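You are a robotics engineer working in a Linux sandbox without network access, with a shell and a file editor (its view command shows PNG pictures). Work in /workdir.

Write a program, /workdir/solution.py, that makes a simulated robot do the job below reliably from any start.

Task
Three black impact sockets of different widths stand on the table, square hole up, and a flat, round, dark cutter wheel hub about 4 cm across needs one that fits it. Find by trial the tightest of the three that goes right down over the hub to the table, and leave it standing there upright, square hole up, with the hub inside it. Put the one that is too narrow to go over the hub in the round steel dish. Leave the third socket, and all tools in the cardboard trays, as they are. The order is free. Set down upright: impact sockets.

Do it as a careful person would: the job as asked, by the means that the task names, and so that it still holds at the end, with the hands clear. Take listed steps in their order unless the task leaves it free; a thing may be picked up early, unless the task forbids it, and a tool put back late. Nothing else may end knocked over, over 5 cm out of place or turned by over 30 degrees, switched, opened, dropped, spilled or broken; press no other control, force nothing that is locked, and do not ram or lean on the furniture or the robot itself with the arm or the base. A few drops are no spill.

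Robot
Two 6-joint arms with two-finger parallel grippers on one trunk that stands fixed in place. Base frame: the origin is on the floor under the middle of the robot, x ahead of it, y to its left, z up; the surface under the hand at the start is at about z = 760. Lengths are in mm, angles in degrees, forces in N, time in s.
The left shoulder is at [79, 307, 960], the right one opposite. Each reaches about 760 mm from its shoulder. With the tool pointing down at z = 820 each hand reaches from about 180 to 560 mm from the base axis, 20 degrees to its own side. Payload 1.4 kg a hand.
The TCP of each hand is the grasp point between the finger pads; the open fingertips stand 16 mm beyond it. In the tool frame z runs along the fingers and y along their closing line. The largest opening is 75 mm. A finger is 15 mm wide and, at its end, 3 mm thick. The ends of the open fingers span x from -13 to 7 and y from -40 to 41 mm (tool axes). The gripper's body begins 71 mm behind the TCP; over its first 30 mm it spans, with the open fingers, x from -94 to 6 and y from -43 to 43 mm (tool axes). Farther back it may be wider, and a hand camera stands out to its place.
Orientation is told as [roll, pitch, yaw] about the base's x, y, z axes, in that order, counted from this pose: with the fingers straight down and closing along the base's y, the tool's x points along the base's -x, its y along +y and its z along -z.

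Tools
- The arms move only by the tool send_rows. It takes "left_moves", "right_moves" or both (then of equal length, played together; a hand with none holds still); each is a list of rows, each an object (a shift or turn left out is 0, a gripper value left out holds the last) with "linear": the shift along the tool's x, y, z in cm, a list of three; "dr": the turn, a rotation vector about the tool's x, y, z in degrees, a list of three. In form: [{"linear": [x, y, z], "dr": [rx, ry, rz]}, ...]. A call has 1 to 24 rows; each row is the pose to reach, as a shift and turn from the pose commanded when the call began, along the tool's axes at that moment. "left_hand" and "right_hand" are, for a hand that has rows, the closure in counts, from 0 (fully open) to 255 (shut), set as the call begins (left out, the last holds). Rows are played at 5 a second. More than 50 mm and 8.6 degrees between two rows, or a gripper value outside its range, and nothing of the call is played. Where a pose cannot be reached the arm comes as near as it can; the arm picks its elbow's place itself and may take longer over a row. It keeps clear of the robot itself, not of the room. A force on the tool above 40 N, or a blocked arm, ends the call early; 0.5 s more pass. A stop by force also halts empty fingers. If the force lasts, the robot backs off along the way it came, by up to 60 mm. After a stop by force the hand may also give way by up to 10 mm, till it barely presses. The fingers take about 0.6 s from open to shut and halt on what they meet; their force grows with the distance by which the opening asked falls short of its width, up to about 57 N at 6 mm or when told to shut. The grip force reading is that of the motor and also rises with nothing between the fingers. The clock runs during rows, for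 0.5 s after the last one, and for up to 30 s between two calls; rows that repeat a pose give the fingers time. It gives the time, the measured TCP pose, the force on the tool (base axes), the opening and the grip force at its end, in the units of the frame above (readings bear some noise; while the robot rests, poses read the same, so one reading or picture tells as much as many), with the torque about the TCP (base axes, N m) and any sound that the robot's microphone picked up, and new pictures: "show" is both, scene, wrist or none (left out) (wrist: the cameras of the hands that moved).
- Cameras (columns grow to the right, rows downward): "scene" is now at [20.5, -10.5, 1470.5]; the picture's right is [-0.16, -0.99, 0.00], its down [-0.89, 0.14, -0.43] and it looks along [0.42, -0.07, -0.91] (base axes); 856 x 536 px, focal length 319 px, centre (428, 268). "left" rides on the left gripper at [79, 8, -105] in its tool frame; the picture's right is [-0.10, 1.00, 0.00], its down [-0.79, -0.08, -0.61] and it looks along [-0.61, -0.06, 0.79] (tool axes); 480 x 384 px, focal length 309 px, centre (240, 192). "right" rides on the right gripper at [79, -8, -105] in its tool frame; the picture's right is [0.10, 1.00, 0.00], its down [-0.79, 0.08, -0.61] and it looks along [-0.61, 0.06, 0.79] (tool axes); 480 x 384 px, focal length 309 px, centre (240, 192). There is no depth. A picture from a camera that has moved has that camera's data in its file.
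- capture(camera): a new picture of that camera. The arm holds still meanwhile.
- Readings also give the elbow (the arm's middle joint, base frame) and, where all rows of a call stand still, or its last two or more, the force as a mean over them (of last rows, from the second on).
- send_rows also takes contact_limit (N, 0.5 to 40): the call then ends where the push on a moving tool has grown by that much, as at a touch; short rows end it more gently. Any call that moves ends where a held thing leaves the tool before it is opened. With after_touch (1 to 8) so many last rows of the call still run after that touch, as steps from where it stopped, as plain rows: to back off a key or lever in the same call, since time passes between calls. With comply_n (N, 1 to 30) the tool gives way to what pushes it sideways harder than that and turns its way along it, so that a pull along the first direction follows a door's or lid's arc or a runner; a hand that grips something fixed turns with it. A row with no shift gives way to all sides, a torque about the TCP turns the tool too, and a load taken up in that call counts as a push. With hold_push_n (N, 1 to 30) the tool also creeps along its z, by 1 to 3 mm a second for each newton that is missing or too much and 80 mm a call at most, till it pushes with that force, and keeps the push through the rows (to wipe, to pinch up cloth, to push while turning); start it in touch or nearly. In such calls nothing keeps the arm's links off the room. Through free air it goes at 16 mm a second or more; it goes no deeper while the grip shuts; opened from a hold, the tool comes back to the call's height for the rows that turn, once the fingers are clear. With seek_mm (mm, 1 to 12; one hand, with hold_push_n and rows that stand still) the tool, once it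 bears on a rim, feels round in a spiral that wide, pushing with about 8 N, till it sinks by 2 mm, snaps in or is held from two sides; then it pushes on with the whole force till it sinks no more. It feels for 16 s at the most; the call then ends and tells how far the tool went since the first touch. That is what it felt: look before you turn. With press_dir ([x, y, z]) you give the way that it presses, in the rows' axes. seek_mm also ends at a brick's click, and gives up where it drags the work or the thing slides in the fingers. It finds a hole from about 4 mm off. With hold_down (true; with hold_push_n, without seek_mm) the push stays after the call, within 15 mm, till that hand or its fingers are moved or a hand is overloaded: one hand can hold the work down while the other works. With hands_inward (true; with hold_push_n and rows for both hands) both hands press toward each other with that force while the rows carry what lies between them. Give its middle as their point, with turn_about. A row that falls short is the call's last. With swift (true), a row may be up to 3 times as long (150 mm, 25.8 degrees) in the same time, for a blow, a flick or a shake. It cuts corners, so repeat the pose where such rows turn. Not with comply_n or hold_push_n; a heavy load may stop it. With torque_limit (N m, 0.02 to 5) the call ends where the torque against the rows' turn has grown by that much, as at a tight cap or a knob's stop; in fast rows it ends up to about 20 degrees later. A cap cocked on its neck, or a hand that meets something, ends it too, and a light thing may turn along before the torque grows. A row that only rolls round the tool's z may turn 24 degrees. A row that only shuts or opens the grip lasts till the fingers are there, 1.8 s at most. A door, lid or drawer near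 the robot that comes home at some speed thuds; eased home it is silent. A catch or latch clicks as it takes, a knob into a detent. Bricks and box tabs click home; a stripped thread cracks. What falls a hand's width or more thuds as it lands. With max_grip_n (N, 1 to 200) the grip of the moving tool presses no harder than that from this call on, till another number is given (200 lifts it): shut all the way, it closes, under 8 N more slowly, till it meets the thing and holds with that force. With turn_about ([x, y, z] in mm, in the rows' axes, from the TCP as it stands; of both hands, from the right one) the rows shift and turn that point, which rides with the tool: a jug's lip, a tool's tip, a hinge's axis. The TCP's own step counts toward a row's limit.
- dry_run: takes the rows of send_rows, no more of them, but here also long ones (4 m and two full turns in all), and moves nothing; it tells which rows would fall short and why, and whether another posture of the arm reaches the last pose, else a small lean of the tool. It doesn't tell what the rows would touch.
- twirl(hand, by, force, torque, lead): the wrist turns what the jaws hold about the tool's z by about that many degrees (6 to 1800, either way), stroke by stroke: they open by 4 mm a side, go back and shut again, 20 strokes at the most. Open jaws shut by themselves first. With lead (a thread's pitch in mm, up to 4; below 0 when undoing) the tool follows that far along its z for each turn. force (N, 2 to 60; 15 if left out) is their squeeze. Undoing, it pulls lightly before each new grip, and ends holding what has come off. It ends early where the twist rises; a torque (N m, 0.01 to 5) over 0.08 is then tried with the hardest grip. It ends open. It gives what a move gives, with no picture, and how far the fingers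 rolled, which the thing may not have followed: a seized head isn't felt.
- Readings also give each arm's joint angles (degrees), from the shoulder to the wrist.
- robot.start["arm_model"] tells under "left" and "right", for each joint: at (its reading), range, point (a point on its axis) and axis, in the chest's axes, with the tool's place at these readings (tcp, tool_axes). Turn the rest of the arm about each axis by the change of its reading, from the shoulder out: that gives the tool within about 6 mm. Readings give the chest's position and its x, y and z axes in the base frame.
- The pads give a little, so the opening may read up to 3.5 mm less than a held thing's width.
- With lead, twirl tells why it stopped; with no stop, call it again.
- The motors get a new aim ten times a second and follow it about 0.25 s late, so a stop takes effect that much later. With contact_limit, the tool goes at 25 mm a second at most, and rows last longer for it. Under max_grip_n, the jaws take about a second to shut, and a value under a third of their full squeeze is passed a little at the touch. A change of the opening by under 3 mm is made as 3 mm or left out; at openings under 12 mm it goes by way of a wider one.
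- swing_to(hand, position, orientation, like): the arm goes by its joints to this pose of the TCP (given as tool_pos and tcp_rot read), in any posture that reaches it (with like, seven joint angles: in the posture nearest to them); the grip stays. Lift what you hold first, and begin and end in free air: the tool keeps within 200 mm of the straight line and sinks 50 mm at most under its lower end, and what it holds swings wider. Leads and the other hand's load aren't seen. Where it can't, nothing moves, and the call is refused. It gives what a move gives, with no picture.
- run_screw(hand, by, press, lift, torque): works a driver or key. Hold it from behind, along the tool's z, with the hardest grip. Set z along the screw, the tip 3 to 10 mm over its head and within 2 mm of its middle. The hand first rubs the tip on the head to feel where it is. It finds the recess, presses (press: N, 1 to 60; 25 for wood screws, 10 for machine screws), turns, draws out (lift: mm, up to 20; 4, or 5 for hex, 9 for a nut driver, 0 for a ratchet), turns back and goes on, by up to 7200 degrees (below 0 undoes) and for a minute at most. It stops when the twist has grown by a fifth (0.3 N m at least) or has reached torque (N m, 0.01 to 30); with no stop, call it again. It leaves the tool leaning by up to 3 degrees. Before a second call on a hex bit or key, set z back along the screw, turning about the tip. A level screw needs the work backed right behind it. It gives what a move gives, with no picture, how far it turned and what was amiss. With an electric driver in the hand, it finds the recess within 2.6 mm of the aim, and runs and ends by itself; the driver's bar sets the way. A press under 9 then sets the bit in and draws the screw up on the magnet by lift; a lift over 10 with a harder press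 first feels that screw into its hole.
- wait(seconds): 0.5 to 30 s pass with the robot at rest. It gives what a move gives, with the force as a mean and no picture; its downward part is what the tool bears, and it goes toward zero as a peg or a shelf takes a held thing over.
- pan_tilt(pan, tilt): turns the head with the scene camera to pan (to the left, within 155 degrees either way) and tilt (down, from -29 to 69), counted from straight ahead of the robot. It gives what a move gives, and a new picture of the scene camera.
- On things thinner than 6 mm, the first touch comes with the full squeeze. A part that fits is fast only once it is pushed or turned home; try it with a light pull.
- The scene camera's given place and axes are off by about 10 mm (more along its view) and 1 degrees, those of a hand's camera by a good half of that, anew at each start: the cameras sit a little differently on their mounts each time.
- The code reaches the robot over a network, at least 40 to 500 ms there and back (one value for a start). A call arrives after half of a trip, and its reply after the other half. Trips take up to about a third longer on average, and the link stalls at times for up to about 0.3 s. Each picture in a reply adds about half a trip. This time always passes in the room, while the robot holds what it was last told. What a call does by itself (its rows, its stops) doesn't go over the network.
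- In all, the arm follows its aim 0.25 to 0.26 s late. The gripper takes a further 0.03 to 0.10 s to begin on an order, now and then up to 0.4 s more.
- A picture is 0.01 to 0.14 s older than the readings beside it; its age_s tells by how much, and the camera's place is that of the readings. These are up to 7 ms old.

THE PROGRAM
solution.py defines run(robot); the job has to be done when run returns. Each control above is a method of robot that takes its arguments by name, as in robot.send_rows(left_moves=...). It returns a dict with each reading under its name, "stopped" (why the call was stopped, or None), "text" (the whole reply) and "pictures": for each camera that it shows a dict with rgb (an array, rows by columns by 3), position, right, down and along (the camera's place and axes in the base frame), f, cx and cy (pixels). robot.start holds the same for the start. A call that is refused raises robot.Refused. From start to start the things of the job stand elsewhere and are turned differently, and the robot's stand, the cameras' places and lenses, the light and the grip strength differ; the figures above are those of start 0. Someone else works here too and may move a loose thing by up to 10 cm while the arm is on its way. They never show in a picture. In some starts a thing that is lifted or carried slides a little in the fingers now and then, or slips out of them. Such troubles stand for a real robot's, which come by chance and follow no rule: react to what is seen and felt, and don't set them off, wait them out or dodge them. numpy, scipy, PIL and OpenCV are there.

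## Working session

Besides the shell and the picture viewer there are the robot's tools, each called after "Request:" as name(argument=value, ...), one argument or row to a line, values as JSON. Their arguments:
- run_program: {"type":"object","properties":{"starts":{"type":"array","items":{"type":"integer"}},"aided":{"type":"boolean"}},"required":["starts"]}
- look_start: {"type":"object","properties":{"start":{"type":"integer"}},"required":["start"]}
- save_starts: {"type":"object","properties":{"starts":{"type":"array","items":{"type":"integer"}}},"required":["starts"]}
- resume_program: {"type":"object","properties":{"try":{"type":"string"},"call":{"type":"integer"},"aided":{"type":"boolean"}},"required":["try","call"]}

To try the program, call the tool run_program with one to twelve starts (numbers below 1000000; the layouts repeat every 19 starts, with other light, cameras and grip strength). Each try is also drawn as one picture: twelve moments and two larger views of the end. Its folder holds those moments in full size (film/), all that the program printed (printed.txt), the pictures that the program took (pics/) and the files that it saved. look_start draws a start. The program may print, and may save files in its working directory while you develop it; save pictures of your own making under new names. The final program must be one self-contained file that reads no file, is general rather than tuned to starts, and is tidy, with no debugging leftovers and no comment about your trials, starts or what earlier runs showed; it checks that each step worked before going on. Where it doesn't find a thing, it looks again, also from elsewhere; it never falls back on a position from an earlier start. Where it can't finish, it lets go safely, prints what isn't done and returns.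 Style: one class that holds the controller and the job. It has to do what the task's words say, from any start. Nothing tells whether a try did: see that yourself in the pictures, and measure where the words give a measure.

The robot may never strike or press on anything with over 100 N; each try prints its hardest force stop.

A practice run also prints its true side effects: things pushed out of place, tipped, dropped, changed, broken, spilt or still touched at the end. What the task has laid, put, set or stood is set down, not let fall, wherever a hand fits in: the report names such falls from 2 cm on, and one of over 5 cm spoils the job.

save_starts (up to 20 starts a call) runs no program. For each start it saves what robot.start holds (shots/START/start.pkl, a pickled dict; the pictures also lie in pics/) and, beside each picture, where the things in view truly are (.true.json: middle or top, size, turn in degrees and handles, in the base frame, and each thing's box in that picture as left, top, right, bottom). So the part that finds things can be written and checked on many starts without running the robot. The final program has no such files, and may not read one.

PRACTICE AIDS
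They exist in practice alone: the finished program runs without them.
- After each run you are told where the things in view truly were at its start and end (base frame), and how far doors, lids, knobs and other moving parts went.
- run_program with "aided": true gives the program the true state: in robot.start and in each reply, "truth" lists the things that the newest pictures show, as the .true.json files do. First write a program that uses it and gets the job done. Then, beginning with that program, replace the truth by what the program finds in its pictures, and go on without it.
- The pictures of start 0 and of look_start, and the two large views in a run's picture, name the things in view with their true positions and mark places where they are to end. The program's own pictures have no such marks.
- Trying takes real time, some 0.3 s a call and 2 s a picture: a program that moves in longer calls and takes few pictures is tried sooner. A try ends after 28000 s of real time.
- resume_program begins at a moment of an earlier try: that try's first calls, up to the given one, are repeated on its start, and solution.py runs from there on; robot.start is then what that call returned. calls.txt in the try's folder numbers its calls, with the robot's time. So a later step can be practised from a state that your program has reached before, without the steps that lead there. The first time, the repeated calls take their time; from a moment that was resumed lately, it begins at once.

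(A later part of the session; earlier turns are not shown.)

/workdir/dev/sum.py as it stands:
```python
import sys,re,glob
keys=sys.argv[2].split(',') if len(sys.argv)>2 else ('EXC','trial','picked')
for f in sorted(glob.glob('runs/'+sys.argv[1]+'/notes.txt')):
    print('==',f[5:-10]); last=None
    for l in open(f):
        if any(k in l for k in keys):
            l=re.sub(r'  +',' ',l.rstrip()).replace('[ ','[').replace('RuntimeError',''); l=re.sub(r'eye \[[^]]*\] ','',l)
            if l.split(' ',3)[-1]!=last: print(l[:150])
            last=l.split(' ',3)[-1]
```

```bash
cd /workdir; sed -n 330,680p dev/main.py
```

```text
    # Kinematics

    def model_arm(self, side):
        start = self.robot.start
        model, chest = start["arm_model"][side], np.array(start["chest position"])
        angles = np.array(model["at"])[JOINTS]
        limits = np.array(model["range"], float)[JOINTS] + [3, -3]
        limits[2, 0] = STRAIGHTEST_ELBOW
        position, frame = self.reading(side)
        view = make_view(start["pictures"][side])
        return {"at": angles, "limits": limits, "points": np.array(model["point"])[JOINTS] + chest,
                "axes": unit(np.array(model["axis"])[JOINTS]), "tcp": np.array(model["tcp"]) + chest,
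                "frame": Rot.from_matrix(np.array(model["tool_axes"]).T).as_matrix(),
                "bend": np.eye(3), "levelled": False,  # from the tool's frame as read to its frame as seen
                "bias": np.zeros(3),  # from where the scene camera sees a thing to where this arm finds it
                "goal": angles, "trim": np.zeros(6), "way": np.zeros(6), "load": 0.0, "parked": None,
                "eye": frame.T @ (view["eye"] - position), "optics": view["axes"] @ frame,
                "eye_shift": np.zeros(3), "backdrop": view["grey"]}

    def reading(self, side):
        turn = Rot.from_euler("xyz", self.last[side + "_tcp_rot"], degrees=True).as_matrix()
        return np.array(self.last[side + "_tool_pos"], float), turn @ FINGERS_DOWN

    def pose(self, side):
        position, frame = self.reading(side)
        return position, frame @ self.arms[side]["bend"]

    def forward(self, side, angles):
        """The tool's position, its frame and the Jacobian at these joint angles."""
        arm = self.arms[side]
        turns = Rot.from_rotvec(arm["axes"] * np.radians(angles - arm["at"])[:, None]).as_matrix()
        frame, origin, points, axes = np.eye(3), np.zeros(3), [], []
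        for turn, point, axis in zip(turns, arm["points"], arm["axes"]):
            points.append(frame @ point + origin)
            axes.append(frame @ axis)
            origin, frame = origin + frame @ (point - turn @ point), frame @ turn
        tcp = frame @ arm["tcp"] + origin
        return tcp, frame @ arm["frame"] @ arm["bend"], np.hstack([np.cross(axes, tcp - np.array(points)), axes]).T

    def solve(self, side, pose, angles):
        """Joint angles that come nearest to the pose, and by how much they miss it."""
        scale, (low, high) = np.array([1, 1, 1, 200, 200, 200.0]), self.arms[side]["limits"].T
        for _ in range(25):
            position, frame, jacobian = self.forward(side, angles)
            error = scale * np.r_[pose[0] - position, Rot.from_matrix(pose[1] @ frame.T).as_rotvec()]
            step = np.linalg.lstsq(scale[:, None] * jacobian, error, rcond=1e-3)[0]
            free = ~(((angles <= low) & (step < 0)) | ((angles >= high) & (step > 0)))
            step = np.degrees(np.linalg.lstsq(scale[:, None] * jacobian * free, error, rcond=1e-3)[0])
            if np.abs(step).max() < 0.002:
                break
            angles = np.clip(angles + step * min(1, 25 / np.abs(step).max()), low, high)
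        return angles, np.linalg.norm(error)

    def measured_angles(self, side):
        return np.array(self.last[side + "_joint angles"], float)[JOINTS]

    def goal(self, side):
        return self.forward(side, self.arms[side]["goal"])[:2]

    def joint_way(self, side, pose, stride):
        """Poses on the way to this one when all joints turn evenly, by so many degrees at most."""
        arm = self.arms[side]
        angles = self.solve(side, pose, arm["at"])[0]
        count = int(np.abs(angles - arm["goal"]).max() / stride) + 2
        return [self.forward(side, step)[:2] for step in np.linspace(arm["goal"], angles, count)]

    # Motion

    def move(self, side, pose, load=None, stride=25.0, free=True):
        """Goes straight to the pose, or as near as the arm reaches, in short steps; the load changes on the way."""
        arm = self.arms[side]
        start, before = self.goal(side), arm["load"]
        load = before if load is None else load
        turn = np.degrees(Rot.from_matrix(pose[1] @ start[1].T).magnitude())
        count = int(np.ceil(max(np.linalg.norm(pose[0] - start[0]) / stride, turn / 12, abs(load - before) / 3, 1)))
        parts = np.arange(1, count + 1) / count
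        for part, waypoint in zip(parts, between(start, pose, parts)):
            angles, miss = self.solve(side, waypoint, arm["goal"])
            if miss > 30:
                raise RuntimeError("the %s arm cannot reach that far" % side)
            arm.update(load=before + part * (load - before), parked=None)
            for step in np.linspace(arm["goal"], angles, 2 + int(abs(strain(angles) - strain(arm["goal"])) / 4))[1:]:
                self.aim(side, step, free)

    def aim(self, side, angles, free):
        """Aims past these joint angles by the joints' sag and friction.
        In free air, what the joints still lag is made up for at the next step."""
        arm = self.arms[side]
        ahead = angles - (self.measured_angles(side) if free else arm["goal"])
        arm.update(goal=angles, way=np.where(np.abs(ahead) > 0.2, np.sign(ahead), arm["way"]))
        sag = np.degrees(-self.forward(side, angles)[2][2] / 1000 * arm["load"] / STIFFNESS)
        self.swing(side, angles - sag - arm["trim"] + arm["way"] * FRICTION)
        if free:
            arm["trim"] = np.clip(arm["trim"] + 0.5 * (self.measured_angles(side) - angles), -1.5, 1.5)

    def swing(self, side, angles):
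        """One step in joint space: rows would take a loaded arm's sag for a blockage."""
        position, frame, _ = self.forward(side, angles)
        orientation = Rot.from_matrix(frame @ self.arms[side]["bend"].T @ FINGERS_DOWN).as_euler("xyz", degrees=True)
        self.take(side, self.robot.swing_to(hand=side, position=position.tolist(), orientation=orientation.tolist(),
                                            like=np.insert(angles, 2, 0).tolist()))

    def take(self, side, reply):
        """Books a move's reply and checks that it ran through with the socket still in hand."""
        self.last = reply
        if self.held and not self.gripping():
            self.check_grip()
        if reply["stopped"]:
            self.rest(side)
            raise RuntimeError(str(reply["stopped"]))

    def gripping(self):
        return self.last[self.side + "_gripper_width"] > 30 and self.last[self.side + "_grasp_force"] > 10

    def check_grip(self):
        """Lets the fingers settle and checks that they still hold the socket."""
        self.last = self.robot.wait(seconds=0.7)
        if not self.gripping():
            self.held = None
            self.fingers(self.side, 0)
            self.rest(self.side)
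            raise RuntimeError("the socket left the fingers")

    def rest(self, side):
        """Takes the pose that the arm has got to as its goal."""
        arm = self.arms[side]
        arm.update(goal=self.measured_angles(side), trim=np.zeros(6), way=np.zeros(6),
                   load=arm["load"] if self.held else 0.0)

    def fingers(self, side, closure):
        rows = [{"linear": [0, 0, 0], "dr": [0, 0, 0]}] * 5
        self.take(side, self.robot.send_rows(**{side + "_moves": rows, side + "_hand": closure}))
        return self.last[side + "_gripper_width"]

    def park(self, side, out):
        """Lifts the empty hand and takes it out of the scene camera's way."""
        arm = self.arms[side]
        if arm["parked"] == out:
            return
        position, frame = self.goal(side)
        if position[2] < TABLE + 130:
            self.move(side, self.standing_off(side, (flat(position) + (TABLE + 140) * UP, frame), 40, 0), stride=40)
        if self.last[side + "_gripper_width"] < 70:
            self.fingers(side, 0)
        parked = np.array([340, SIDES[side] * out, TABLE + 280]), tool_frame(SIDES[side] * 30, 22)
        for position, frame in self.joint_way(side, parked, 11)[1:]:
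            self.move(side, (np.maximum(position, [-np.inf, -np.inf, TABLE + 135]), frame), stride=90)
        arm["parked"] = out

    # Seeing

    def look(self, side):
        """The hand camera's view, placed by the fingertips and levelled by what stood upright in it."""
        arm = self.arms[side]
        self.take(side, self.robot.wait(seconds=0.5 + 0.1 * strain(arm["goal"])))
        view = make_view(self.robot.capture(camera=side)["pictures"][side])
        if self.last[side + "_gripper_width"] > 73 and arm["backdrop"] is not None:
            arm["backdrop"] = np.maximum(arm["backdrop"], view["grey"])
            shift = mount_error(dict(view, grey=arm["backdrop"], eye=arm["eye"], axes=arm["optics"]))
            if shift is not None:
                arm["eye_shift"] = -shift
        position, frame = self.pose(side)
        return dict(view, eye=position + frame @ (arm["eye"] + arm["eye_shift"]), axes=arm["optics"] @ frame.T)

    def level(self, side, found, most):
        """Takes a socket that stands or lies true within so many degrees to do so exactly, and corrects the arm."""
        error = min(tilt_of(found["axis"]) - np.array([0, LYING_TILT, 180]), key=abs)
        if abs(error) > most:
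            return found["foot"], found["axis"]
        arm, (position, frame) = self.arms[side], self.pose(side)
        turn = Rot.from_rotvec(unit(np.cross(found["axis"], UP)) * error, degrees=True).as_matrix()
        arm.update(bend=arm["bend"] @ frame.T @ turn @ frame, levelled=arm["levelled"] or found["axis"][2] > 0.9)
        return position + turn @ (found["foot"] - position), turn @ found["axis"]

    def likeliest(self, view, name, places, axes):
        """The best (merit, place, axis) of the thing in this view, given the places of those found before it."""
        options = [option for axis in axes for option in candidates(view, name, axis)]
        if places and name != "wide":
            options = [(merit - min(span(place - other) for other in places.values()) // 250 * 0.2, place, axis)
                       for merit, place, axis in options]
        if name == "hub" and name in self.places:
            options = [(merit - (span(place - self.places[name]) > 150), place, axis) for merit, place, axis in options]
        if name == "narrow" and "dish" in places:
            inside = grid(places["dish"] + DISH_FLOOR[1] * UP, (36, 36, 0), (2, 2, 1))
            merits = shape_merits(view, name, inside)
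            options.append((merits.max() + 0.4, inside[merits.argmax()], UP))
        return max(options, key=lambda option: option[0])

    def read_table(self, view):
        """The places of the job's things that this view shows. A hub that a socket hides keeps its place."""
        places = {}
        for name, least in (("dish", 0.48), ("wide", 0.65), ("middle", 0.72), ("narrow", 0.8), ("hub", 0.82)):
            merit, place, axis = self.likeliest(view, name, places, [UP])
            if merit < least and name in WEIGHT and self.places:
                merit, place, axis = self.likeliest(view, name, places, cone(17, 6) + cone(90, 16)[:8] + [-UP])
                least = 0.65
            if merit > least:
                places[name] = place
                if name != "dish":
                    view = hide(view, outline(view, name, place + resting(name, axis), axis)[1])
        if "hub" in self.places and any(span(places[name] - self.places["hub"]) < 70 for name in set(WEIGHT) & set(places)):
            places.setdefault("hub", self.places["hub"])
        return places

    def survey(self):
        """Finds all five things, looking again with head and hands elsewhere if need be."""
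        for pan, tilt, out in SURVEYS:
            for side in sorted(SIDES, key=lambda name: name != self.side):
                self.park(side, out)
            self.last = self.robot.pan_tilt(pan=pan, tilt=tilt)
            places = self.read_table(make_view(self.last["pictures"]["scene"]))
            missing = {"dish", *PROFILES} - set(places)
            if not missing:
                self.places = places
                return
        raise RuntimeError("not found: " + ", ".join(sorted(missing)))

    def in_hand(self, view):
        """Measures anew how the socket sits in the fingers; gives the view without it."""
        held, (position, frame) = self.held, self.pose(self.side)
        foot, axis = position + frame @ held["foot"], frame @ held["axis"]
        found = fit(view, held["name"], foot, axis, lean=2.0, gripped=True, reaches=(4, 3, 2, 2))
        if found["support"] < 0.55:
            tipped = [Rot.from_rotvec(frame[:, 1] * angle, degrees=True).apply(axis) for angle in (0, -10, 10, -20, 20)]
            fits = [locate(view, held["name"], foot + GRIP_HEIGHT[held["name"]] * (axis - way), (0, 0, 18), way, lean=6.0, gripped=True)
                    for way in tipped]
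            found = max([found] + [other for other in fits if other], key=lambda other: other["support"])
        if found["support"] < 0.45:
            self.check_grip()
            return view
        held.update(foot=frame.T @ (found["foot"] - position), axis=frame.T @ found["axis"])
        return hide(view, found["outline"])

    def mouth(self):
        position, frame = self.pose(self.side)
        return position + frame @ self.held["foot"]

    # Planning

    def room(self, points, radii, ignore):
        """The least room between these balls and the things on the table."""
        height = points[..., 2] - TABLE
        room = (height - radii + 20).min()
        for name, foot in self.places.items():
            if name == ignore:
                continue
            distance = np.linalg.norm(points[..., :2] - foot[:2], axis=-1)
            if name == "dish":
                gaps = [(np.abs(distance - DISH_RIM[0] + 3) - 6, height - DISH_RIM[1] - 1)]
            else:
                gaps = [(distance - radius, height - top) for radius, top in PROFILES[name]]
            for beside, above in gaps:
                apart = np.hypot(np.maximum(beside, 0), np.maximum(above, 0)) + np.minimum(np.maximum(beside, above), 0)
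                room = min(room, (apart - radii).min())
        return room

    def clearance(self, poses, ignore, balls=HAND_BALLS):
        """The least room that the hand keeps at these poses."""
        return self.room(np.array([position + balls[:, :3] @ frame.T for position, frame in poses]), balls[:, 3], ignore)

    def least_rise(self, position, frame):
        """The hand's height at which its socket touches the table, and how far above that both clear everything."""
        held, bias = self.held, self.arms[self.side]["bias"]
        rim = circle(RADIUS[held["name"]], np.linspace(0, 2 * np.pi, 16)) @ righting(held["axis"]) + held["foot"]
        rims = np.vstack([rim, rim + SOCKET_HEIGHT * held["axis"]])
        balls = np.vstack([HAND_BALLS, np.column_stack([rims, np.zeros(len(rims))])])
        ground = TABLE - (rims @ frame[2]).min()
        for rise in range(LOW_CARRY, 100, 3):
            if self.clearance([(flat(position - bias) + (ground + rise) * UP, frame)], held["name"], balls) > 10 + rise / 12:
                break
        return ground + bias[2], rise

    @staticmethod
    def grip_pose(name, foot, frame, axis=UP):
        """The hand round the socket's nearer end; the flatter it lies, the higher it must be for its camera."""
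        reach = max(GRIP_HEIGHT[name], 34 + 1.2 * (pitch_of(frame) - 50)) - SOCKET_HEIGHT / 2
        return foot + (SOCKET_HEIGHT / 2 - np.copysign(reach, axis @ frame[:, 2])) * axis - frame @ PAD_MIDDLE, frame

    def standing_off(self, side, pose, back, up):
        """The pose drawn back and up; higher instead, where it would come too near the shoulder."""
        way, shoulder = unit(flat(pose[1][:, 2])), self.arms[side]["points"][0]
        lacking = np.clip(NEAREST_REACH - span(pose[0] - back * way - shoulder), 0, 0.7 * back)
        return pose[0] - (back - lacking) * way + (up + 0.4 * lacking) * UP, pose[1]

    def best_heading(self, side, name, place, pitch, axis=UP, offsets=range(-60, 61, 10)):
        """(cost, heading, strain) of the best way to hold the socket at place with this arm and pitch.
        A lying socket is taken lengthwise, best from its top."""
        arm, foot = self.arms[side], place + resting(name, axis)
        away = place - arm["points"][0]
        options, best = [], (np.inf, 0.0, np.inf)
        for offset in offsets if span(away) < 780 else ():
            heading = np.degrees(np.arctan2(away[1], away[0])) + offset
            grip = self.grip_pose(name, foot, tool_frame(heading, pitch), axis)
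            way = unit(flat(grip[1][:, 2]))
            crowding = max(0.0, 22 - self.clearance([self.standing_off(side, grip, *step) for step in APPROACH], name))
            hidden = self.room(place - 25 * way + np.outer(np.arange(0, 100, 8), 0.45 * UP - way), 0, name) < 2
            tries = sum(side == other and span(place - where) < 20 and abs(heading - before) < 15
                        for other, where, before in self.approaches)
            cost = 0.3 * abs(offset) + 0.05 * span(away) + 0.15 * crowding ** 2 + 80 * hidden + 40 * tries
            if span(axis) > 0.7:
                askew = abs(np.cross(axis, way)[2])
                cost += (400 * askew ** 2 + 300 * (axis @ way > 0)) if askew < 0.55 else np.inf
            options.append((cost, heading))
        for cost, heading in sorted(options):
            if cost < best[0]:
                pose = self.grip_pose(name, foot + arm["bias"] + 25 * UP, tool_frame(heading, pitch), axis)
                angles, miss = self.solve(side, pose, arm["at"])
                if miss < 28:
                    best = min(best, (cost + 1.5 * strain(angles) ** 2 + 100 * miss, heading, strain(angles) + miss))
        return best

    def plan(self, name, stops, sides=SIDES):
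        """The arm and tool frames that best suit the socket's place and its stops; no frame for a stop too far."""
        options = []
        for side in sides:
            for pitch in PITCHES:
                total, heading, _ = self.best_heading(side, name, self.places[name], pitch)
                frames = [tool_frame(heading, pitch)]
                for stop, forfeit in zip(stops, (400, 200)):
                    cost, heading, strained = self.best_heading(side, name, stop, pitch)
                    workable = strained < 8 and pitch <= FLATTEST_WORK
                    total += cost if workable else forfeit
                    frames.append(tool_frame(heading, pitch) if workable else None)
                options.append((total + 0.8 * abs(pitch - BEST_PITCH), side, frames))
        total, side, frames = min(options, key=lambda option: option[0])
        if not np.isfinite(total):
            raise RuntimeError("the %s socket is out of reach" % name)
        return side, frames

    def plan_tip(self, name, place, axis, sides=SIDES):
        """(cost, arm, tool frame) of the best way to take the fallen socket at place."""
        pitch = 45 if span(axis) > 0.7 else 53
        (cost, heading, _), side = min((self.best_heading(side, name, place, pitch, axis, range(-90, 91, 10)), side)
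                                       for side in sides)
        return cost, side, tool_frame(heading, pitch)

    def free_spots(self):
        """Places for the held socket on the table between dish and wide socket."""
        line = np.linspace(self.places["dish"], self.places["wide"], 36)
        spots = np.vstack([line + [shift, 0, 0] for shift in (-20, 20)])
        for name, place in self.places.items():
            if name != self.held["name"]:
                spots = spots[np.linalg.norm((spots - place)[:, :2], axis=1) > RADIUS[name] + 54]
        return spots

    # Handling

    def sight(self, name, place, spans, axes):
        """Finds the socket near place with the hand's camera, in the attitude that fits it best."""
        view, fits = self.look(self.side), []
        for axis in axes:
```

```bash
cd /workdir; sed -n 680,1100p dev/main.py; cat dev/wrap.py
```

```text
        for axis in axes:
            foot = place + resting(name, axis)
            found = locate(view, name, foot, spans, axis, lean=4.0 if len(axes) == 1 else 8.0)
            if found and np.linalg.norm(found["foot"] - foot) < 16 + np.linalg.norm(spans[:2]):
                fits.append(found)
            if fits and fits[0]["match"] > 0.78 and axis is UP:
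                break
        found = max(fits, key=lambda other: other["match"], default=None)
        if not found or (found["axis"] @ axes[0] < 0.8 and found["match"] < 0.66):
            raise RuntimeError("the %s socket is not where it was" % name)
        return found

    def first_look(self, side, name, frame):
        """Looks at the socket from a way off, before coming in with this frame; gives its foot and axis."""
        self.side, arm, place = side, self.arms[side], self.places[name]
        self.approaches.append((side, place, heading_of(frame)))
        expected = place + arm["bias"]
        position, frame = self.standing_off(side, self.grip_pose(name, expected, frame), 125, 80)
        bearing = np.degrees(np.arctan2(span(expected - position) + 125, position[2] - expected[2] + 35))
        self.move(side, (position, tool_frame(heading_of(frame), min(bearing - 20, pitch_of(frame)))), stride=70)
        by_hub = span(place - self.places["hub"]) < 60
        foot, axis = self.level(side, self.sight(name, expected, (30, 30, 40), [UP] + FALLEN), 5 if by_hub else 12)
        arm["bias"] = foot - resting(name, axis) - place
        if by_hub:
            arm["bias"][2] = expected[2] - place[2] if arm["levelled"] else arm["bias"][2]
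        self.approaches.pop()
        return foot, axis

    def grip(self, name, foot, axis, frame):
        """Closes in on the socket, with a look after each step, and takes its weight."""
        side, arm, place = self.side, self.arms[self.side], self.places[name]
        self.approaches.append((side, place, heading_of(frame)))
        for number, step in enumerate(APPROACH + APPROACH[-1:] * 6):
            self.move(side, self.standing_off(side, self.grip_pose(name, foot, frame, axis), *step), stride=45)
            found = self.sight(name, foot - resting(name, axis), 1.3 * strain(arm["goal"]) + 15 * UP, [axis])
            foot, axis = self.level(side, found, 5 if number < 2 else -1)
            if span(place - self.places["hub"]) > 60 and (number == 0 or strain(arm["goal"]) < 4):
                arm["bias"] = foot - resting(name, axis) - place
            error = self.grip_pose(name, foot, frame, axis)[0] - self.pose(side)[0]
            back, aside, down = error @ tool_frame(heading_of(frame), 0)
            if abs(aside) < 2 and np.linalg.norm(error) < 3.5:
                break
        if abs(aside) > 6 or abs(down) > 7 or not -15 < back < 7:
            raise RuntimeError("the hand does not settle round the %s socket" % name)
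        if abs(self.fingers(side, 255) - 2 * RADIUS[name] + 2) > 6:
            self.fingers(side, 0)
            raise RuntimeError("the fingers missed the %s socket" % name)
        position, frame = self.pose(side)
        along, middle = unit(frame.T @ axis * [1, 0, 1]), frame.T @ (foot + SOCKET_HEIGHT / 2 * axis - position)
        self.held = {"name": name, "foot": middle * [1, 0, 1] - SOCKET_HEIGHT / 2 * along, "axis": along}
        if axis[2] > 0.7:
            self.in_hand(self.look(side))
        self.rest(side)
        position, frame = self.goal(side)
        self.move(side, (position + 3 * UP, frame), load=WEIGHT[name], free=False)

    def pick(self, name, stops):
        """Takes the socket; gives a tool frame for each stop, or None where it has to be taken anew for that."""
        side, frames = self.plan(name, stops)
        foot, axis = self.first_look(side, name, frames[0])
        if axis[2] < 0.7:
            self.tip(name, axis)
            return [None] * len(stops)
        frames = self.plan(name, stops, [side])[1]
        self.grip(name, foot, axis, frames[0])
        return frames[1:] if self.arms[side]["levelled"] else [None] * len(stops)

    def tip(self, name, axis):
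        """Tips a fallen socket by a quarter turn: from its side onto its mouth, or from its top onto its side."""
        cost, side, frame = self.plan_tip(name, self.places[name], axis)
        if not np.isfinite(cost):
            raise RuntimeError("the fallen %s socket is out of reach" % name)
        self.park(self.side, SURVEYS[0][2])
        foot, axis = self.first_look(side, name, frame)
        cost, _, frame = self.plan_tip(name, self.places[name], axis, [side])
        if axis[2] > 0.7 or not np.isfinite(cost):
            raise RuntimeError("the %s socket does not lie as it seemed to" % name)
        self.grip(name, foot, axis, frame)
        pitch, options = pitch_of(frame) - 88, []
        for spot in self.free_spots():
            for offsets in ((-120, -105), (105, 120)):
                cost, heading, _ = self.best_heading(side, name, spot, pitch, offsets=offsets)
                frame = tool_frame(heading, pitch)
                if np.isfinite(cost):
                    cost += min(self.plan_tip(name, spot, frame @ self.held["axis"])[0], 2000)
                options.append((cost + 0.1 * span(spot - self.places[name]), spot, frame))
        cost, spot, frame = min(options, key=lambda option: option[0])
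        if not np.isfinite(cost):
            raise RuntimeError("there is no place to tip the %s socket" % name)
        self.skim(self.joint_way(side, (spot + self.arms[side]["bias"] + 60 * UP, frame), 8), 30)
        self.put_down()

    def holding_pose(self, mouth, frame, axis=UP):
        """The pose near this frame that has the held socket's mouth there and its axis along axis."""
        frame = righting(axis).T @ righting(frame @ self.held["axis"]) @ frame
        return mouth - frame @ self.held["foot"], frame

    def lift(self, height):
        """Raises the socket's mouth to at least this height, drawing a stretched arm in as it goes."""
        arm = self.arms[self.side]
        inward = unit(flat(arm["points"][0] - self.mouth()))
        place = flat(self.mouth()) + height * UP + strain(arm["goal"]) * inward
        for _ in range(3):
            if self.mouth()[2] < height - 4:
                self.move(self.side, self.holding_pose(place, self.goal(self.side)[1]), stride=15)

    def skim(self, poses, least=0):
        """Takes the socket along these poses, low over the table till something on the way calls for more."""
        grounds, rises = np.array([self.least_rise(*pose) for pose in poses + poses[-1:]]).T
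        for (position, frame), ground, rise in zip(poses, grounds, np.maximum.accumulate(rises)[1:]):
            self.move(self.side, (flat(position) + (ground + max(rise, least)) * UP, frame), stride=35)

    def carry(self, foot, frame):
        """Carries the socket upright to over foot."""
        self.lift(TABLE + self.arms[self.side]["bias"][2] + LOW_CARRY)
        self.in_hand(self.look(self.side))
        first = self.holding_pose(self.mouth(), self.goal(self.side)[1])
        final = self.holding_pose(foot, frame)
        self.skim(between(first, final, np.linspace(0, 1, int(span(final[0] - first[0]) / 28) + 2)))

    def put_down(self):
        """Lets the socket's weight sink the soft arm till something bears it, and lets go."""
        for _ in range(6):
            self.rest(self.side)
            height = self.pose(self.side)[0][2]
            self.arms[self.side]["load"] = WEIGHT[self.held["name"]]
            self.move(self.side, self.goal(self.side), load=0.0, free=False)
            if height - self.pose(self.side)[0][2] < 4:
                break
        self.let_go()

    def stand(self, foot, frame):
        """Lowers the socket till the ground bears it, and lets go if that is at foot's height."""
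        side = self.side
        for _ in range(12):
            gap = self.mouth()[2] - foot[2]
            if gap < 1.5 or self.pose(side)[0][2] - self.goal(side)[0][2] > 12:
                break
            self.move(side, self.holding_pose(foot + max(gap - 9, -2) * UP, frame), free=gap > 14)
        self.rest(side)
        self.move(side, self.goal(side), load=0.0, free=False)
        self.in_hand(self.look(side))
        if self.mouth()[2] - foot[2] > 8:
            self.move(side, self.goal(side), load=WEIGHT[self.held["name"]], free=False)
            return False
        self.let_go()
        return True

    def let_go(self):
        side, self.held = self.side, None
        if self.fingers(side, 0) < 70:
            raise RuntimeError("the fingers do not open")
        self.rest(side)
        self.move(side, self.standing_off(side, self.goal(side), 45, 30), stride=20)

    def find_hub(self, frame):
        """Carries the socket to beside the hub, from where the hand's camera sees all of it."""
        hub = self.places["hub"] + self.arms[self.side]["bias"]
        ahead = unit(flat(frame[:, 2]))
        aside = np.cross(UP, ahead)
        self.carry(hub - 18 * ahead + np.copysign(58, (self.mouth() - hub) @ aside) * aside, frame)
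        found = locate(self.in_hand(self.look(self.side)), "hub", hub, (30, 30, 20), lean=2.0)
        if not found or found["spread"] > 2.5:
            raise RuntimeError("the hub is not where it was")
        return found["foot"]

    def track_hub(self, hub):
        """The hub's foot by a new picture from above it, or None where that does not show it."""
        view = self.in_hand(self.look(self.side))
        found = fit(view, "hub", hub, lean=1.5, rise=1.0, reaches=(7, 5, 3, 2, 2))
        if not credible(found):
            found = locate(view, "hub", hub, (0, 0, 0), lean=1.5, rise=1.0)
        if found and abs(found["foot"][2] - hub[2]) < 4.5:
            return found["foot"] + HUB_HEIGHT * (found["axis"] - UP)
        return None

    def over_hub(self, hub, frame, ahead, height, lean, free):
        way, lean = unit(flat(frame[:, 2])), np.radians(lean)
        mouth = hub + ahead * way + (HUB_HEIGHT + height) * UP
        self.move(self.side, self.holding_pose(mouth, frame, np.cos(lean) * UP - np.sin(lean) * way), free=free)

    def try_on_hub(self, frame):
        """Centres the held socket over the hub and lowers it; gives the hub's foot and whether it went down."""
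        hub, way, seen = self.find_hub(frame), unit(flat(frame[:, 2])), False
        self.lift(hub[2] + HUB_HEIGHT + 13)
        for height in (13, 10, 7, 7, 7, 7):
            self.over_hub(hub, frame, HOVER_AHEAD, height, HOVER_LEAN, True)
            found = self.track_hub(hub)
            if found is not None:
                hub, seen = found, True
            miss = self.mouth() - hub - HOVER_AHEAD * way - HUB_HEIGHT * UP
            if miss[2] < 9 and abs(miss @ way) < 2.5 and abs(np.cross(way, miss)[2]) < 1.3:
                break
        if not seen:
            raise RuntimeError("the hub is not under the socket")
        for step in HOOK:
            self.over_hub(hub, frame, *step, False)
        self.in_hand(self.look(self.side))
        return hub, self.mouth()[2] - hub[2] < 0.6 * HUB_HEIGHT

    def put_in_dish(self, frame):
        """Centres the held socket over the dish by the rings that the hand's camera sees, and stands it there."""
        dish = self.places["dish"] + self.arms[self.side]["bias"]
        self.carry(dish, frame)
        for _ in range(3):
            feet = grid(dish, (100, 100, 4), (3, 3, 4))
            shift = flat(feet[ring_merits(self.in_hand(self.look(self.side)), feet, 2.0).argmax()] - dish)
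            if span(shift) > 60:
                break
            dish = dish + 0.8 * shift
            self.move(self.side, self.holding_pose(flat(dish) + self.mouth()[2] * UP, frame))
            if span(shift) < 25 and self.stand(dish + DISH_FLOOR[1] * UP, frame):
                return
        raise RuntimeError("the dish is not where it was")

    def set_aside(self):
        """Stands the held socket on the table between dish and wide socket, where both arms reach it well."""
        side, name, bias = self.side, self.held["name"], self.arms[self.side]["bias"]
        pitch = pitch_of(self.holding_pose(self.mouth(), self.goal(side)[1])[1])
        spots = self.free_spots()
        costs = [self.best_heading(side, name, spot, pitch)[0] + 0.2 * span(spot + bias - self.mouth())
                 + max(600, *[span(spot - arm["points"][0]) for arm in self.arms.values()]) for spot in spots]
        for spot in peaks(spots, -np.array(costs), 3, 45):
            frame = tool_frame(self.best_heading(side, name, spot, pitch)[1], pitch)
            self.carry(spot + bias, frame)
            if self.stand(spot + bias, frame):
                return
        raise RuntimeError("there is no free place for the socket")

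    # The job

    def take_narrow(self):
        """Tries the narrow socket on the hub and takes it to the dish, as far as one arm can."""
        hub, dish = self.places["hub"] + HUB_HEIGHT * UP, self.places["dish"] + DISH_FLOOR[1] * UP
        frames = self.pick("narrow", [dish] if self.too_narrow else [hub, dish])
        if not self.too_narrow and frames[0] is not None:
            if self.try_on_hub(frames[0])[1]:
                raise RuntimeError("the narrowest socket came down beside the hub")
            self.too_narrow = True
        if self.too_narrow and frames[-1] is not None:
            self.put_in_dish(frames[-1])
            self.dished = True

    def take_middle(self):
        """Tries the middle socket on the hub, if this arm reaches that, and leaves it there once it is down."""
        frame, = self.pick("middle", [self.places["hub"]])
        if frame is None:
            return
        for _ in range(4):
            foot, down = self.try_on_hub(frame)
            if down and self.stand(flat(self.mouth()) + foot[2] * UP, frame):
                self.seated = True
                return
        raise RuntimeError("the middle socket does not go down over the hub")

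    def free_hands(self):
        """Stands a held socket on a free spot; failing that, lowers it where it is."""
        try:
            if self.held and (self.pose(self.side)[1] @ self.held["axis"])[2] > 0.7:
                self.set_aside()
        finally:
            if self.held:
                self.put_down()

    def check(self):
        """Looks over the table with free hands; gives what is still to be done."""
        self.free_hands()
        self.survey()
        self.dished = self.dished and span(self.places["narrow"] - self.places["dish"]) < 45
        self.seated = self.seated and span(self.places["middle"] - self.places["hub"]) < 30

    def run(self):
        """Looks at the table and does the next thing that it calls for, till nothing is left."""
        for rounds_left in reversed(range(ROUNDS)):
            try:
                self.check()
                if self.dished and self.seated:
                    print("Done: the narrowest socket stands in the dish, the next one over the hub.")
                    return
                if rounds_left > 1:
                    (self.take_middle if self.dished else self.take_narrow)()
            except (RuntimeError, self.robot.Refused) as trouble:
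                print("Starting over:", trouble)
        if not self.dished:
            print("Not done: the socket that is too narrow does not stand in the dish.")
        if not self.seated:
            print("Not done: no socket stands over the hub.")


def run(robot):
    SocketJob(robot).run()


# ---- development wrapper ----
import pickle, traceback
class Tap:
    def __init__(s, robot):
        s.r = robot; s.start = robot.start; s.Refused = robot.Refused; s.log = [('start', robot.start)]; s.tag = ''; s.notes = []; s.t = 0; s.truth = {}
        s.keep(robot.start)
    def keep(s, r):
        s.t = r.get('t', s.t)
        for o in r.get('truth') or []:
            for k, n in (('loose impact', 'narrow'), ('large impact', 'middle'), ('cutter wheel', 'hub'), ('steel parts', 'dish'), ('giant', 'wide')):
                if o['name'].startswith(k) and 'centre' in o: s.truth[n] = (np.array(o['centre']) - [0, 0, {'hub': 7, 'dish': 21, 'wide': 42}.get(n, 28)], o.get('tilt'))
    def __getattr__(s, name):
        def call(**kw):
            r = getattr(s.r, name)(**kw); s.keep(r)
            s.log.append((s.tag, {**{k: v for k, v in r.items() if k != 'text'}, 'call': name, 'kw': kw})); return r
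        return call
    def say(s, *a): s.notes.append('%3d %5.1f ' % (len(s.log) - 1, s.t) + ' '.join(str(x) for x in a))
def _trace(name, after=None):
    f = getattr(SocketJob, name)
    def g(self, *a, **kw):
        old = self.robot.tag; self.robot.tag = old + '/' + name
        try:
            r = f(self, *a, **kw)
        except Exception as e:
            if not hasattr(e, 'told'): e.told = self.robot.say('EXC', self.robot.tag, repr(e))
            raise
        finally:
            self.robot.tag = old
        if after: after(self, r, *a, **kw)
        return r
    setattr(SocketJob, name, g)
def _tr(j, n): return j.robot.truth.get(n, (np.full(3, np.nan), None))
_trace('survey', lambda j, r: j.robot.say('survey', {k: (v - _tr(j, k)[0] if j.robot.truth else v).round().tolist() for k, v in j.places.items()}))
_trace('plan', lambda j, r, *a: j.robot.say('plan', r[0], 'pitch', round(180 - tilt_of(r[1][0][:, 2])), [None if f is None else round(heading_of(f)) for f in r[1]]))
_trace('pick', lambda j, r, *a: j.robot.say('picked eye', j.arms[j.side]['eye_shift'], 'bend', Rot.from_matrix(j.arms[j.side]['bend']).as_rotvec(degrees=True), 'bias', j.arms[j.side]['bias'], 'w', j.last[j.side + '_gripper_width'], 'q3', round(j.measured_angles(j.side)[2])))
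_trace('in_hand', lambda j, r, *a: j.robot.say('  inhand', j.held['foot'] + 40 * j.held['axis'], 'tilt', np.degrees((j.pose(j.side)[1] @ j.held['axis'])[:2]), 'true', *_tr(j, j.held['name']), 'mouth', j.mouth()))
def _hub(j, r, *a):
    t = _tr(j, j.held['name'])[0] - _tr(j, 'hub')[0] + 28 * (UP - j.pose(j.side)[1] @ j.held['axis'])
    if r is not None: j.robot.say('  hub rel', j.mouth() - r - 14 * UP, 'true', t - [0, 0, 14])
    else: j.robot.say('  hub none, true', t - [0, 0, 14])
_trace('find_hub', _hub); _trace('track_hub', _hub)
_trace('stand', lambda j, r, foot, *a: j.robot.say('stood', r, 'aim', foot, 'true', {k: (v[0].tolist(), v[1]) for k, v in j.robot.truth.items() if k in ('narrow', 'middle')}))
_trace('try_on_hub', lambda j, r, *a: j.robot.say('trial', r[1], j.mouth() - r[0], 'true', *_tr(j, j.held['name']), 'hub', _tr(j, 'hub')[0]))
_trace('first_look', lambda j, r, side, name, fr: j.robot.say('first', side, name, 'axis', r[1] * 100, 'bias', j.arms[side]['bias'], 'true', *_tr(j, name)))
_trace('grip', lambda j, r, name, foot, axis, fr: j.robot.say('gripped', j.side, 'head', round(heading_of(fr)), 'axis', j.held['axis'] * 100, 'w', j.last[j.side + '_gripper_width'], 'q3', round(j.measured_angles(j.side)[2])))
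_trace('put_down', lambda j, r: j.robot.say('put down', j.pose(j.side)[0], j.measured_angles(j.side)))
for _n in ('tip', 'skim', 'carry', 'lift', 'let_go', 'put_in_dish', 'set_aside', 'over_hub', 'park'): _trace(_n)
def _look(j, r, side):
    j.robot.log[-1][1]['view'] = {k: r[k] for k in ('eye', 'axes')}; j.robot.log[-1][1]['held'] = dict(j.held) if j.held else None; j.robot.log[-1][1]['pose'] = j.pose(side)
_trace('look', _look)
def _move(j, r, side, *a, **kw):
    j.robot.log[-1][1]['arm'] = {k: np.copy(j.arms[side][k]) for k in ('goal', 'load')}; j.robot.log[-1][1]['meas'] = j.measured_angles(side)
_trace('move', _move)
def _swing(j, r, side, angles):
    m = j.measured_angles(side); j.robot.log[-1][1].update(aim=np.copy(angles), meas=m, side=side, lever=-j.forward(side, m)[2][2] / 1000, J=j.forward(side, m)[2])
_trace('swing', _swing)
_locate = locate
def locate(view, name, foot, spans, *a, **kw):
    r = _locate(view, name, foot, spans, *a, **kw)
    if name != 'hub' and _tap and (r or kw.get('lean') != 8.0): _tap.say('  locate', name, *(('d', r['foot'] - foot, 'ax', r['axis'] * 57.3, 'sup %.2f m %.2f n %d' % (r['support'], r['match'], r['agreed'])) if r else ('none',)), 'true', _tap.truth.get(name, [0])[0])
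    return r
_tap = None
def run(robot):
    global _tap
    np.set_printoptions(suppress=True, precision=1, linewidth=200, floatmode='fixed')
    _tap = tap = Tap(robot)
    try:
        if 'arm_model' not in robot.start or globals().get('ORIG'):
            log = pickle.load(open('/workdir/runs/%s/log.pkl' % ORIG, 'rb')); now = tap.start; tap.start = log[0][1]; tap.log[0] = log[0]
            job = SocketJob(tap); job.places = job.read_table(make_view([r for t, r in log if r.get('call') == 'pan_tilt'][0]['pictures']['scene']))
            job.last = tap.wait(seconds=0.5); job.rest('left'); job.rest('right'); job.__dict__.update(globals().get('STATE', {})); job.run()
        else:
            SocketJob(tap).run()
    except Exception:
        traceback.print_exc(limit=-3)
    finally:
        pickle.dump(tap.log, open('log.pkl', 'wb')); open('notes.txt', 'w').write('\n'.join(tap.notes) + '\n')
```

```bash
cd /workdir; python dev/sum.py '027*' 'first,plan,EXC,locate,survey' | head -70; cat dev/jt.py
```

```text
== 027_start46
 4 37.8 survey {'dish': [4.0, 3.0, 0.0], 'wide': [9.0, 2.0, 0.0], 'middle': [4.0, 1.0, 0.0], 'narrow': [4.0, 1.0, 0.0], 'hub': [5.0, 1.0, 0.0]}
 4 37.8 plan right pitch 61 [20, None, None]
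 13 48.0 locate narrow d [-4.6 -5.9 -19.7] ax [1.9 4.8 57.1] sup 1.00 m 0.93 n 88 true [732.0 -54.0 760.0]
 13 48.0 first right narrow axis [0.0 0.0 100.0] bias [0.2 6.4 -12.4] true [732.0 -54.0 760.0] 0
 13 48.0 plan right pitch 61 [30, None, None]
 17 51.8 locate narrow d [4.2 -4.8 -4.1] ax [0.8 0.8 57.3] sup 0.96 m 0.78 n 70 true [732.0 -54.0 760.0]
 21 54.9 locate narrow d [1.3 1.4 1.2] ax [-0.5 -0.4 57.3] sup 0.91 m 0.75 n 83 true [732.0 -54.0 760.0]
 31 65.6 locate narrow d [23.2 9.1 0.2] ax [0.3 -0.0 57.3] sup 0.87 m 0.68 n 79 true [732.0 -54.0 760.0]
 31 65.6 EXC /pick/grip/move ('the right arm cannot reach that far')
 52 83.3 survey {'dish': [4.0, 3.0, 0.0], 'wide': [9.0, 2.0, 0.0], 'middle': [4.0, 1.0, 0.0], 'narrow': [4.0, 1.0, 0.0], 'hub': [5.0, 1.0, 0.0]}
 52 83.3 plan right pitch 61 [30, None, None]
 64 97.5 locate narrow d [-3.7 6.8 4.8] ax [0.8 -1.0 57.3] sup 0.99 m 0.90 n 86 true [732.0 -54.0 760.0]
 64 97.5 first right narrow axis [-0.0 0.0 100.0] bias [4.3 8.7 -9.2] true [732.0 -54.0 760.0] 0
 64 97.5 plan right pitch 61 [20, None, None]
 72 104.5 locate narrow d [2.5 -9.1 -7.2] ax [-1.7 1.5 57.3] sup 0.78 m 0.60 n 65 true [732.0 -54.0 760.0]
 76 107.6 locate narrow d [2.7 -2.2 3.3] ax [0.6 0.2 57.3] sup 0.90 m 0.78 n 82 true [732.0 -54.0 760.0]
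 86 118.2 locate narrow d [23.0 7.8 1.2] ax [0.3 0.1 57.3] sup 0.88 m 0.71 n 80 true [732.0 -54.0 760.0]
 86 118.2 EXC /pick/grip/move ('the right arm cannot reach that far')
107 135.8 survey {'dish': [4.0, 3.0, 0.0], 'wide': [9.0, 2.0, 0.0], 'middle': [4.0, 1.0, 0.0], 'narrow': [4.0, 1.0, 0.0], 'hub': [5.0, 1.0, 0.0]}
107 135.8 plan right pitch 61 [30, None, None]
119 149.9 locate narrow d [-4.7 9.8 4.2] ax [1.3 -1.5 57.3] sup 0.99 m 0.90 n 86 true [732.0 -54.0 760.0]
119 149.9 first right narrow axis [-0.0 0.0 100.0] bias [4.7 7.4 -9.4] true [732.0 -54.0 760.0] 0
119 149.9 plan right pitch 61 [20, None, None]
127 156.9 locate narrow d [0.9 -8.2 -6.3] ax [-0.3 1.8 57.3] sup 0.77 m 0.65 n 70 true [732.0 -54.0 760.0]
130 159.2 locate narrow d [2.3 -0.9 2.3] ax [-0.3 -0.3 57.3] sup 0.92 m 0.74 n 84 true [732.0 -54.0 760.0]
140 169.8 locate narrow d [23.6 7.6 0.1] ax [0.4 -0.0 57.3] sup 0.92 m 0.68 n 83 true [732.0 -54.0 760.0]
140 169.8 EXC /pick/grip/move ('the right arm cannot reach that far')
161 187.5 survey {'dish': [4.0, 3.0, 0.0], 'wide': [9.0, 2.0, 0.0], 'middle': [4.0, 1.0, 0.0], 'narrow': [4.0, 1.0, 0.0], 'hub': [5.0, 1.0, 0.0]}
161 187.5 plan right pitch 61 [20, None, None]
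173 201.7 locate narrow d [-1.5 4.4 5.5] ax [-0.1 -0.5 57.3] sup 0.98 m 0.91 n 86 true [732.0 -54.0 760.0]
173 201.7 first right narrow axis [-0.0 -0.0 100.0] bias [5.4 4.6 -8.6] true [732.0 -54.0 760.0] 0
173 201.7 plan right pitch 61 [20, None, None]
181 208.8 locate narrow d [-0.6 -3.0 -8.3] ax [-1.1 0.1 57.3] sup 0.78 m 0.62 n 69 true [732.0 -54.0 760.0]
185 211.9 locate narrow d [3.2 -0.5 3.0] ax [1.4 0.3 57.3] sup 0.90 m 0.67 n 82 true [732.0 -54.0 760.0]
195 222.5 locate narrow d [22.1 6.9 0.7] ax [0.1 -0.2 57.3] sup 0.92 m 0.66 n 84 true [732.0 -54.0 760.0]
195 222.5 EXC /pick/grip/move ('the right arm cannot reach that far')
216 240.2 survey {'dish': [4.0, 3.0, 0.0], 'wide': [9.0, 2.0, 0.0], 'middle': [4.0, 1.0, 0.0], 'narrow': [4.0, 1.0, 0.0], 'hub': [5.0, 1.0, 0.0]}
216 240.2 plan right pitch 61 [20, None, None]
228 254.6 locate narrow d [-0.3 4.2 6.1] ax [-0.9 -0.6 57.3] sup 0.99 m 0.89 n 87 true [732.0 -54.0 760.0]
228 254.6 first right narrow axis [-0.0 -0.0 100.0] bias [5.5 4.4 -10.2] true [732.0 -54.0 760.0] 0
228 254.6 plan right pitch 61 [20, None, None]
236 261.7 locate narrow d [-1.2 -3.6 -7.2] ax [-0.9 0.2 57.3] sup 0.78 m 0.60 n 68 true [732.0 -54.0 760.0]
239 263.9 locate narrow d [1.9 0.1 3.3] ax [1.5 0.6 57.3] sup 0.89 m 0.71 n 81 true [732.0 -54.0 760.0]
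249 274.6 locate narrow d [24.6 7.8 0.6] ax [0.1 0.0 57.3] sup 0.86 m 0.68 n 77 true [732.0 -54.0 760.0]
249 274.6 EXC /pick/grip/move ('the right arm cannot reach that far')
270 292.2 survey {'dish': [4.0, 3.0, 0.0], 'wide': [9.0, 2.0, 0.0], 'middle': [5.0, 0.0, 0.0], 'narrow': [4.0, 1.0, 0.0], 'hub': [5.0, 1.0, 0.0]}
270 292.2 plan right pitch 61 [20, None, None]
282 306.5 locate narrow d [-0.2 3.1 5.3] ax [0.2 -0.4 57.3] sup 0.99 m 0.89 n 86 true [732.0 -54.0 760.0]
282 306.5 first right narrow axis [0.0 -0.0 100.0] bias [6.4 4.3 -8.6] true [732.0 -54.0 760.0] 0
282 306.5 plan right pitch 61 [20, None, None]
290 313.5 locate narrow d [-2.1 -3.8 -7.9] ax [0.7 0.8 57.3] sup 0.77 m 0.63 n 67 true [732.0 -54.0 760.0]
293 315.8 locate narrow d [2.4 -0.1 2.6] ax [-0.4 -0.5 57.3] sup 0.93 m 0.72 n 85 true [732.0 -54.0 760.0]
303 326.3 locate narrow d [21.4 6.2 -0.1] ax [-0.2 -0.0 57.3] sup 0.90 m 0.64 n 82 true [732.0 -54.0 760.0]
303 326.3 EXC /pick/grip/move ('the right arm cannot reach that far')
324 344.0 survey {'dish': [4.0, 3.0, 0.0], 'wide': [9.0, 2.0, 0.0], 'middle': [4.0, 1.0, 0.0], 'narrow': [4.0, 1.0, 0.0], 'hub': [5.0, 1.0, 0.0]}
324 344.0 plan right pitch 61 [20, None, None]
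337 359.2 locate narrow d [0.9 3.8 6.1] ax [-0.4 -0.3 57.3] sup 0.99 m 0.93 n 87 true [732.0 -54.0 760.0]
337 359.2 first right narrow axis [0.0 0.0 100.0] bias [7.6 4.4 -8.2] true [732.0 -54.0 760.0] 0
337 359.2 plan right pitch 61 [20, None, None]
346 367.1 locate narrow d [-4.1 -3.6 -8.0] ax [2.0 1.2 57.3] sup 0.82 m 0.60 n 72 true [732.0 -54.0 760.0]
350 370.6 locate narrow d [2.6 -0.0 1.8] ax [-1.8 -1.0 57.3] sup 0.96 m 0.79 n 87 true [732.0 -54.0 760.0]
358 379.6 locate narrow d [23.5 6.8 -0.4] ax [-0.1 -0.1 57.3] sup 0.91 m 0.63 n 83 true [732.0 -54.0 760.0]
358 379.6 EXC /pick/grip/move ('the right arm cannot reach that far')
379 397.4 survey {'dish': [4.0, 3.0, 0.0], 'wide': [9.0, 2.0, 0.0], 'middle': [4.0, 1.0, 0.0], 'narrow': [4.0, 1.0, 0.0], 'hub': [5.0, 1.0, 0.0]}
379 397.4 plan right pitch 61 [20, None, None]
391 411.6 locate narrow d [-0.5 1.2 5.1] ax [0.1 -0.1 57.3] sup 0.99 m 0.89 n 87 true [732.0 -54.0 760.0]
391 411.6 first right narrow axis [0.0 -0.0 100.0] bias [7.0 4.1 -8.1] true [732.0 -54.0 760.0] 0
391 411.6 plan right pitch 61 [20, None, None]
398 418.0 locate narrow d [-1.0 -3.1 -8.0] ax [-0.9 -0.0 57.3] sup 0.82 m 0.63 n 70 true [732.0 -54.0 760.0]
import sys; sys.path.insert(0,'/workdir/dev')
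from dv import *
np.set_printoptions(formatter={'float':lambda x:'%5.1f'%x})
L=pickle.load(open(glob.glob('runs/'+sys.argv[1])[0]+'/log.pkl','rb'))
for i in range(int(sys.argv[2]),int(sys.argv[3])+1):
    t,r=L[i]
    if 'aim' in r: s=r['side']; print(i,'t%.1f'%r['t'],'aim',r['aim'][:4],'meas',r['meas'][:4],'pos',np.array(r[s+'_tool_pos']),'pitch %.1f'%-r[s+'_tcp_rot'][1],'w',r[s+'_gripper_width'],r[s+'_grasp_force'])
```

```bash
cd /workdir; python dev/jt.py 027_start46 13 31; cat dev/show.py; python - <<'E'
import pickle,numpy as np
L=pickle.load(open('/workdir/runs/027_start46/log.pkl','rb'))
print([ (i,r.get('call')) for i,(t,r) in enumerate(L[:33]) if 'pictures' in r and r['pictures']])
m=L[0][1]['arm_model']['right']
for k,v in m.items(): print(k,v)
E
```

```text
14 t49.8 aim [ 19.3  52.4  65.2  14.6] meas [ 19.5  52.8  65.5  15.3] pos [641.2 -89.0 859.2] pitch 46.5 w 74.9 0.1
15 t50.7 aim [ 18.2  57.2  71.1  -5.1] meas [ 18.4  56.3  70.6  -4.6] pos [673.7 -82.7 842.1] pitch 57.6 w 74.9 0.1
18 t52.9 aim [ 18.3  63.5  60.3  -0.2] meas [ 18.4  62.7  61.3  -0.9] pos [690.2 -76.6 826.9] pitch 56.9 w 74.9 0.0
19 t53.8 aim [ 18.7  71.2  47.3   5.6] meas [ 18.7  70.0  48.1   4.6] pos [710.5 -67.1 821.1] pitch 57.2 w 74.9 0.1
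22 t56.0 aim [ 18.7  73.4  43.8   7.3] meas [ 18.8  72.5  44.5   6.8] pos [712.0 -66.3 811.9] pitch 56.1 w 74.9 0.0
23 t56.8 aim [ 18.8  75.3  40.3   8.5] meas [ 18.7  74.7  40.0   8.8] pos [717.6 -64.6 813.0] pitch 56.4 w 74.9 0.1
24 t57.6 aim [ 18.9  77.1  37.3   9.5] meas [ 18.8  76.1  37.6   9.6] pos [720.2 -63.5 811.0] pitch 56.5 w 74.9 0.0
25 t58.4 aim [ 19.0  79.2  33.8  10.7] meas [ 18.8  78.4  33.5  10.9] pos [725.2 -61.5 810.5] pitch 57.1 w 74.9 0.1
26 t59.2 aim [ 19.1  81.2  30.5  11.9] meas [ 18.9  80.4  30.4  12.6] pos [725.3 -60.4 804.6] pitch 56.5 w 74.9 0.1
27 t60.0 aim [ 19.2  83.2  27.1  13.0] meas [ 19.1  83.5  26.5  13.9] pos [725.7 -58.8 792.7] pitch 56.0 w 74.9 0.0
28 t60.8 aim [ 19.3  84.6  23.8  14.1] meas [ 19.1  85.4  23.9  14.6] pos [727.0 -58.1 787.4] pitch 56.1 w 74.9 0.0
29 t61.6 aim [ 19.4  86.1  20.1  15.5] meas [ 19.2  88.2  18.1  18.0] pos [726.6 -56.9 785.5] pitch 55.6 w 74.9 0.0
# usage: show.py run cols scale idx... ; shows logged pictures by log index
import sys; sys.path.insert(0,'/workdir/dev')
from dv import *
run=glob.glob('/workdir/runs/'+sys.argv[1])[0]; L=pickle.load(open(run+'/log.pkl','rb')); cols=int(sys.argv[2]); k=float(sys.argv[3])
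ims=[];lab=[]
idx=[]
for a in sys.argv[4:]:
    if '-' in a: x,y=map(int,a.split('-')); idx+=[i for i in range(x,min(y+1,len(L))) if L[i][1].get('pictures')]
    else: idx.append(int(a))
for i in idx:
    for c,p in L[i][1]['pictures'].items():
        a=(255*(np.array(p['rgb'])/255.)**.6).astype('uint8'); ims.append(cv2.resize(a,None,fx=k,fy=k,interpolation=cv2.INTER_AREA if k<1 else cv2.INTER_CUBIC)); lab.append('%d %s'%(i,L[i][0][-30:]))
sheet(ims,cols,labels=lab)
[(0, None), (4, 'pan_tilt'), (13, 'capture'), (17, 'capture'), (21, 'capture'), (31, 'capture')]
at [12.42, 8.2, 0.0, 97.75, 74.81, 89.54, 12.31]
range [[-148.0, 173.0], [-88.0, 118.0], [0.0, 0.0], [2.0, 175.0], [-88.0, 88.0], [2.0, 178.0], [-118.0, 118.0]]
point [[60.0, -300.0, -40.9], [79.5, -295.7, 0.0], [79.5, -295.7, 0.0], [116.3, -287.6, 261.3], [362.4, -233.3, 251.7], [400.1, -225.1, 177.2], [361.0, -233.4, 142.4]]
axis [[0.0, 0.0, 1.0], [-0.2152, 0.9766, 0.0], [0.0, 0.0, 0.0], [-0.2152, 0.9766, 0.0], [-0.2152, 0.9766, 0.0], [-0.9765, -0.2151, 0.0132], [-0.0147, 0.0051, -0.9999]]
slides [False, False, False, False, False, False, False]
tcp [315.1, -232.8, 12.1]
tool_axes [[-0.9999, -0.0021, 0.0147], [-0.002, 1.0, 0.0051], [-0.0147, 0.0051, -0.9999]]
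```

```bash
cd /workdir; python dev/show.py 027_start46 2 1.5 13 17 21 31
```

```text
(no output)
```

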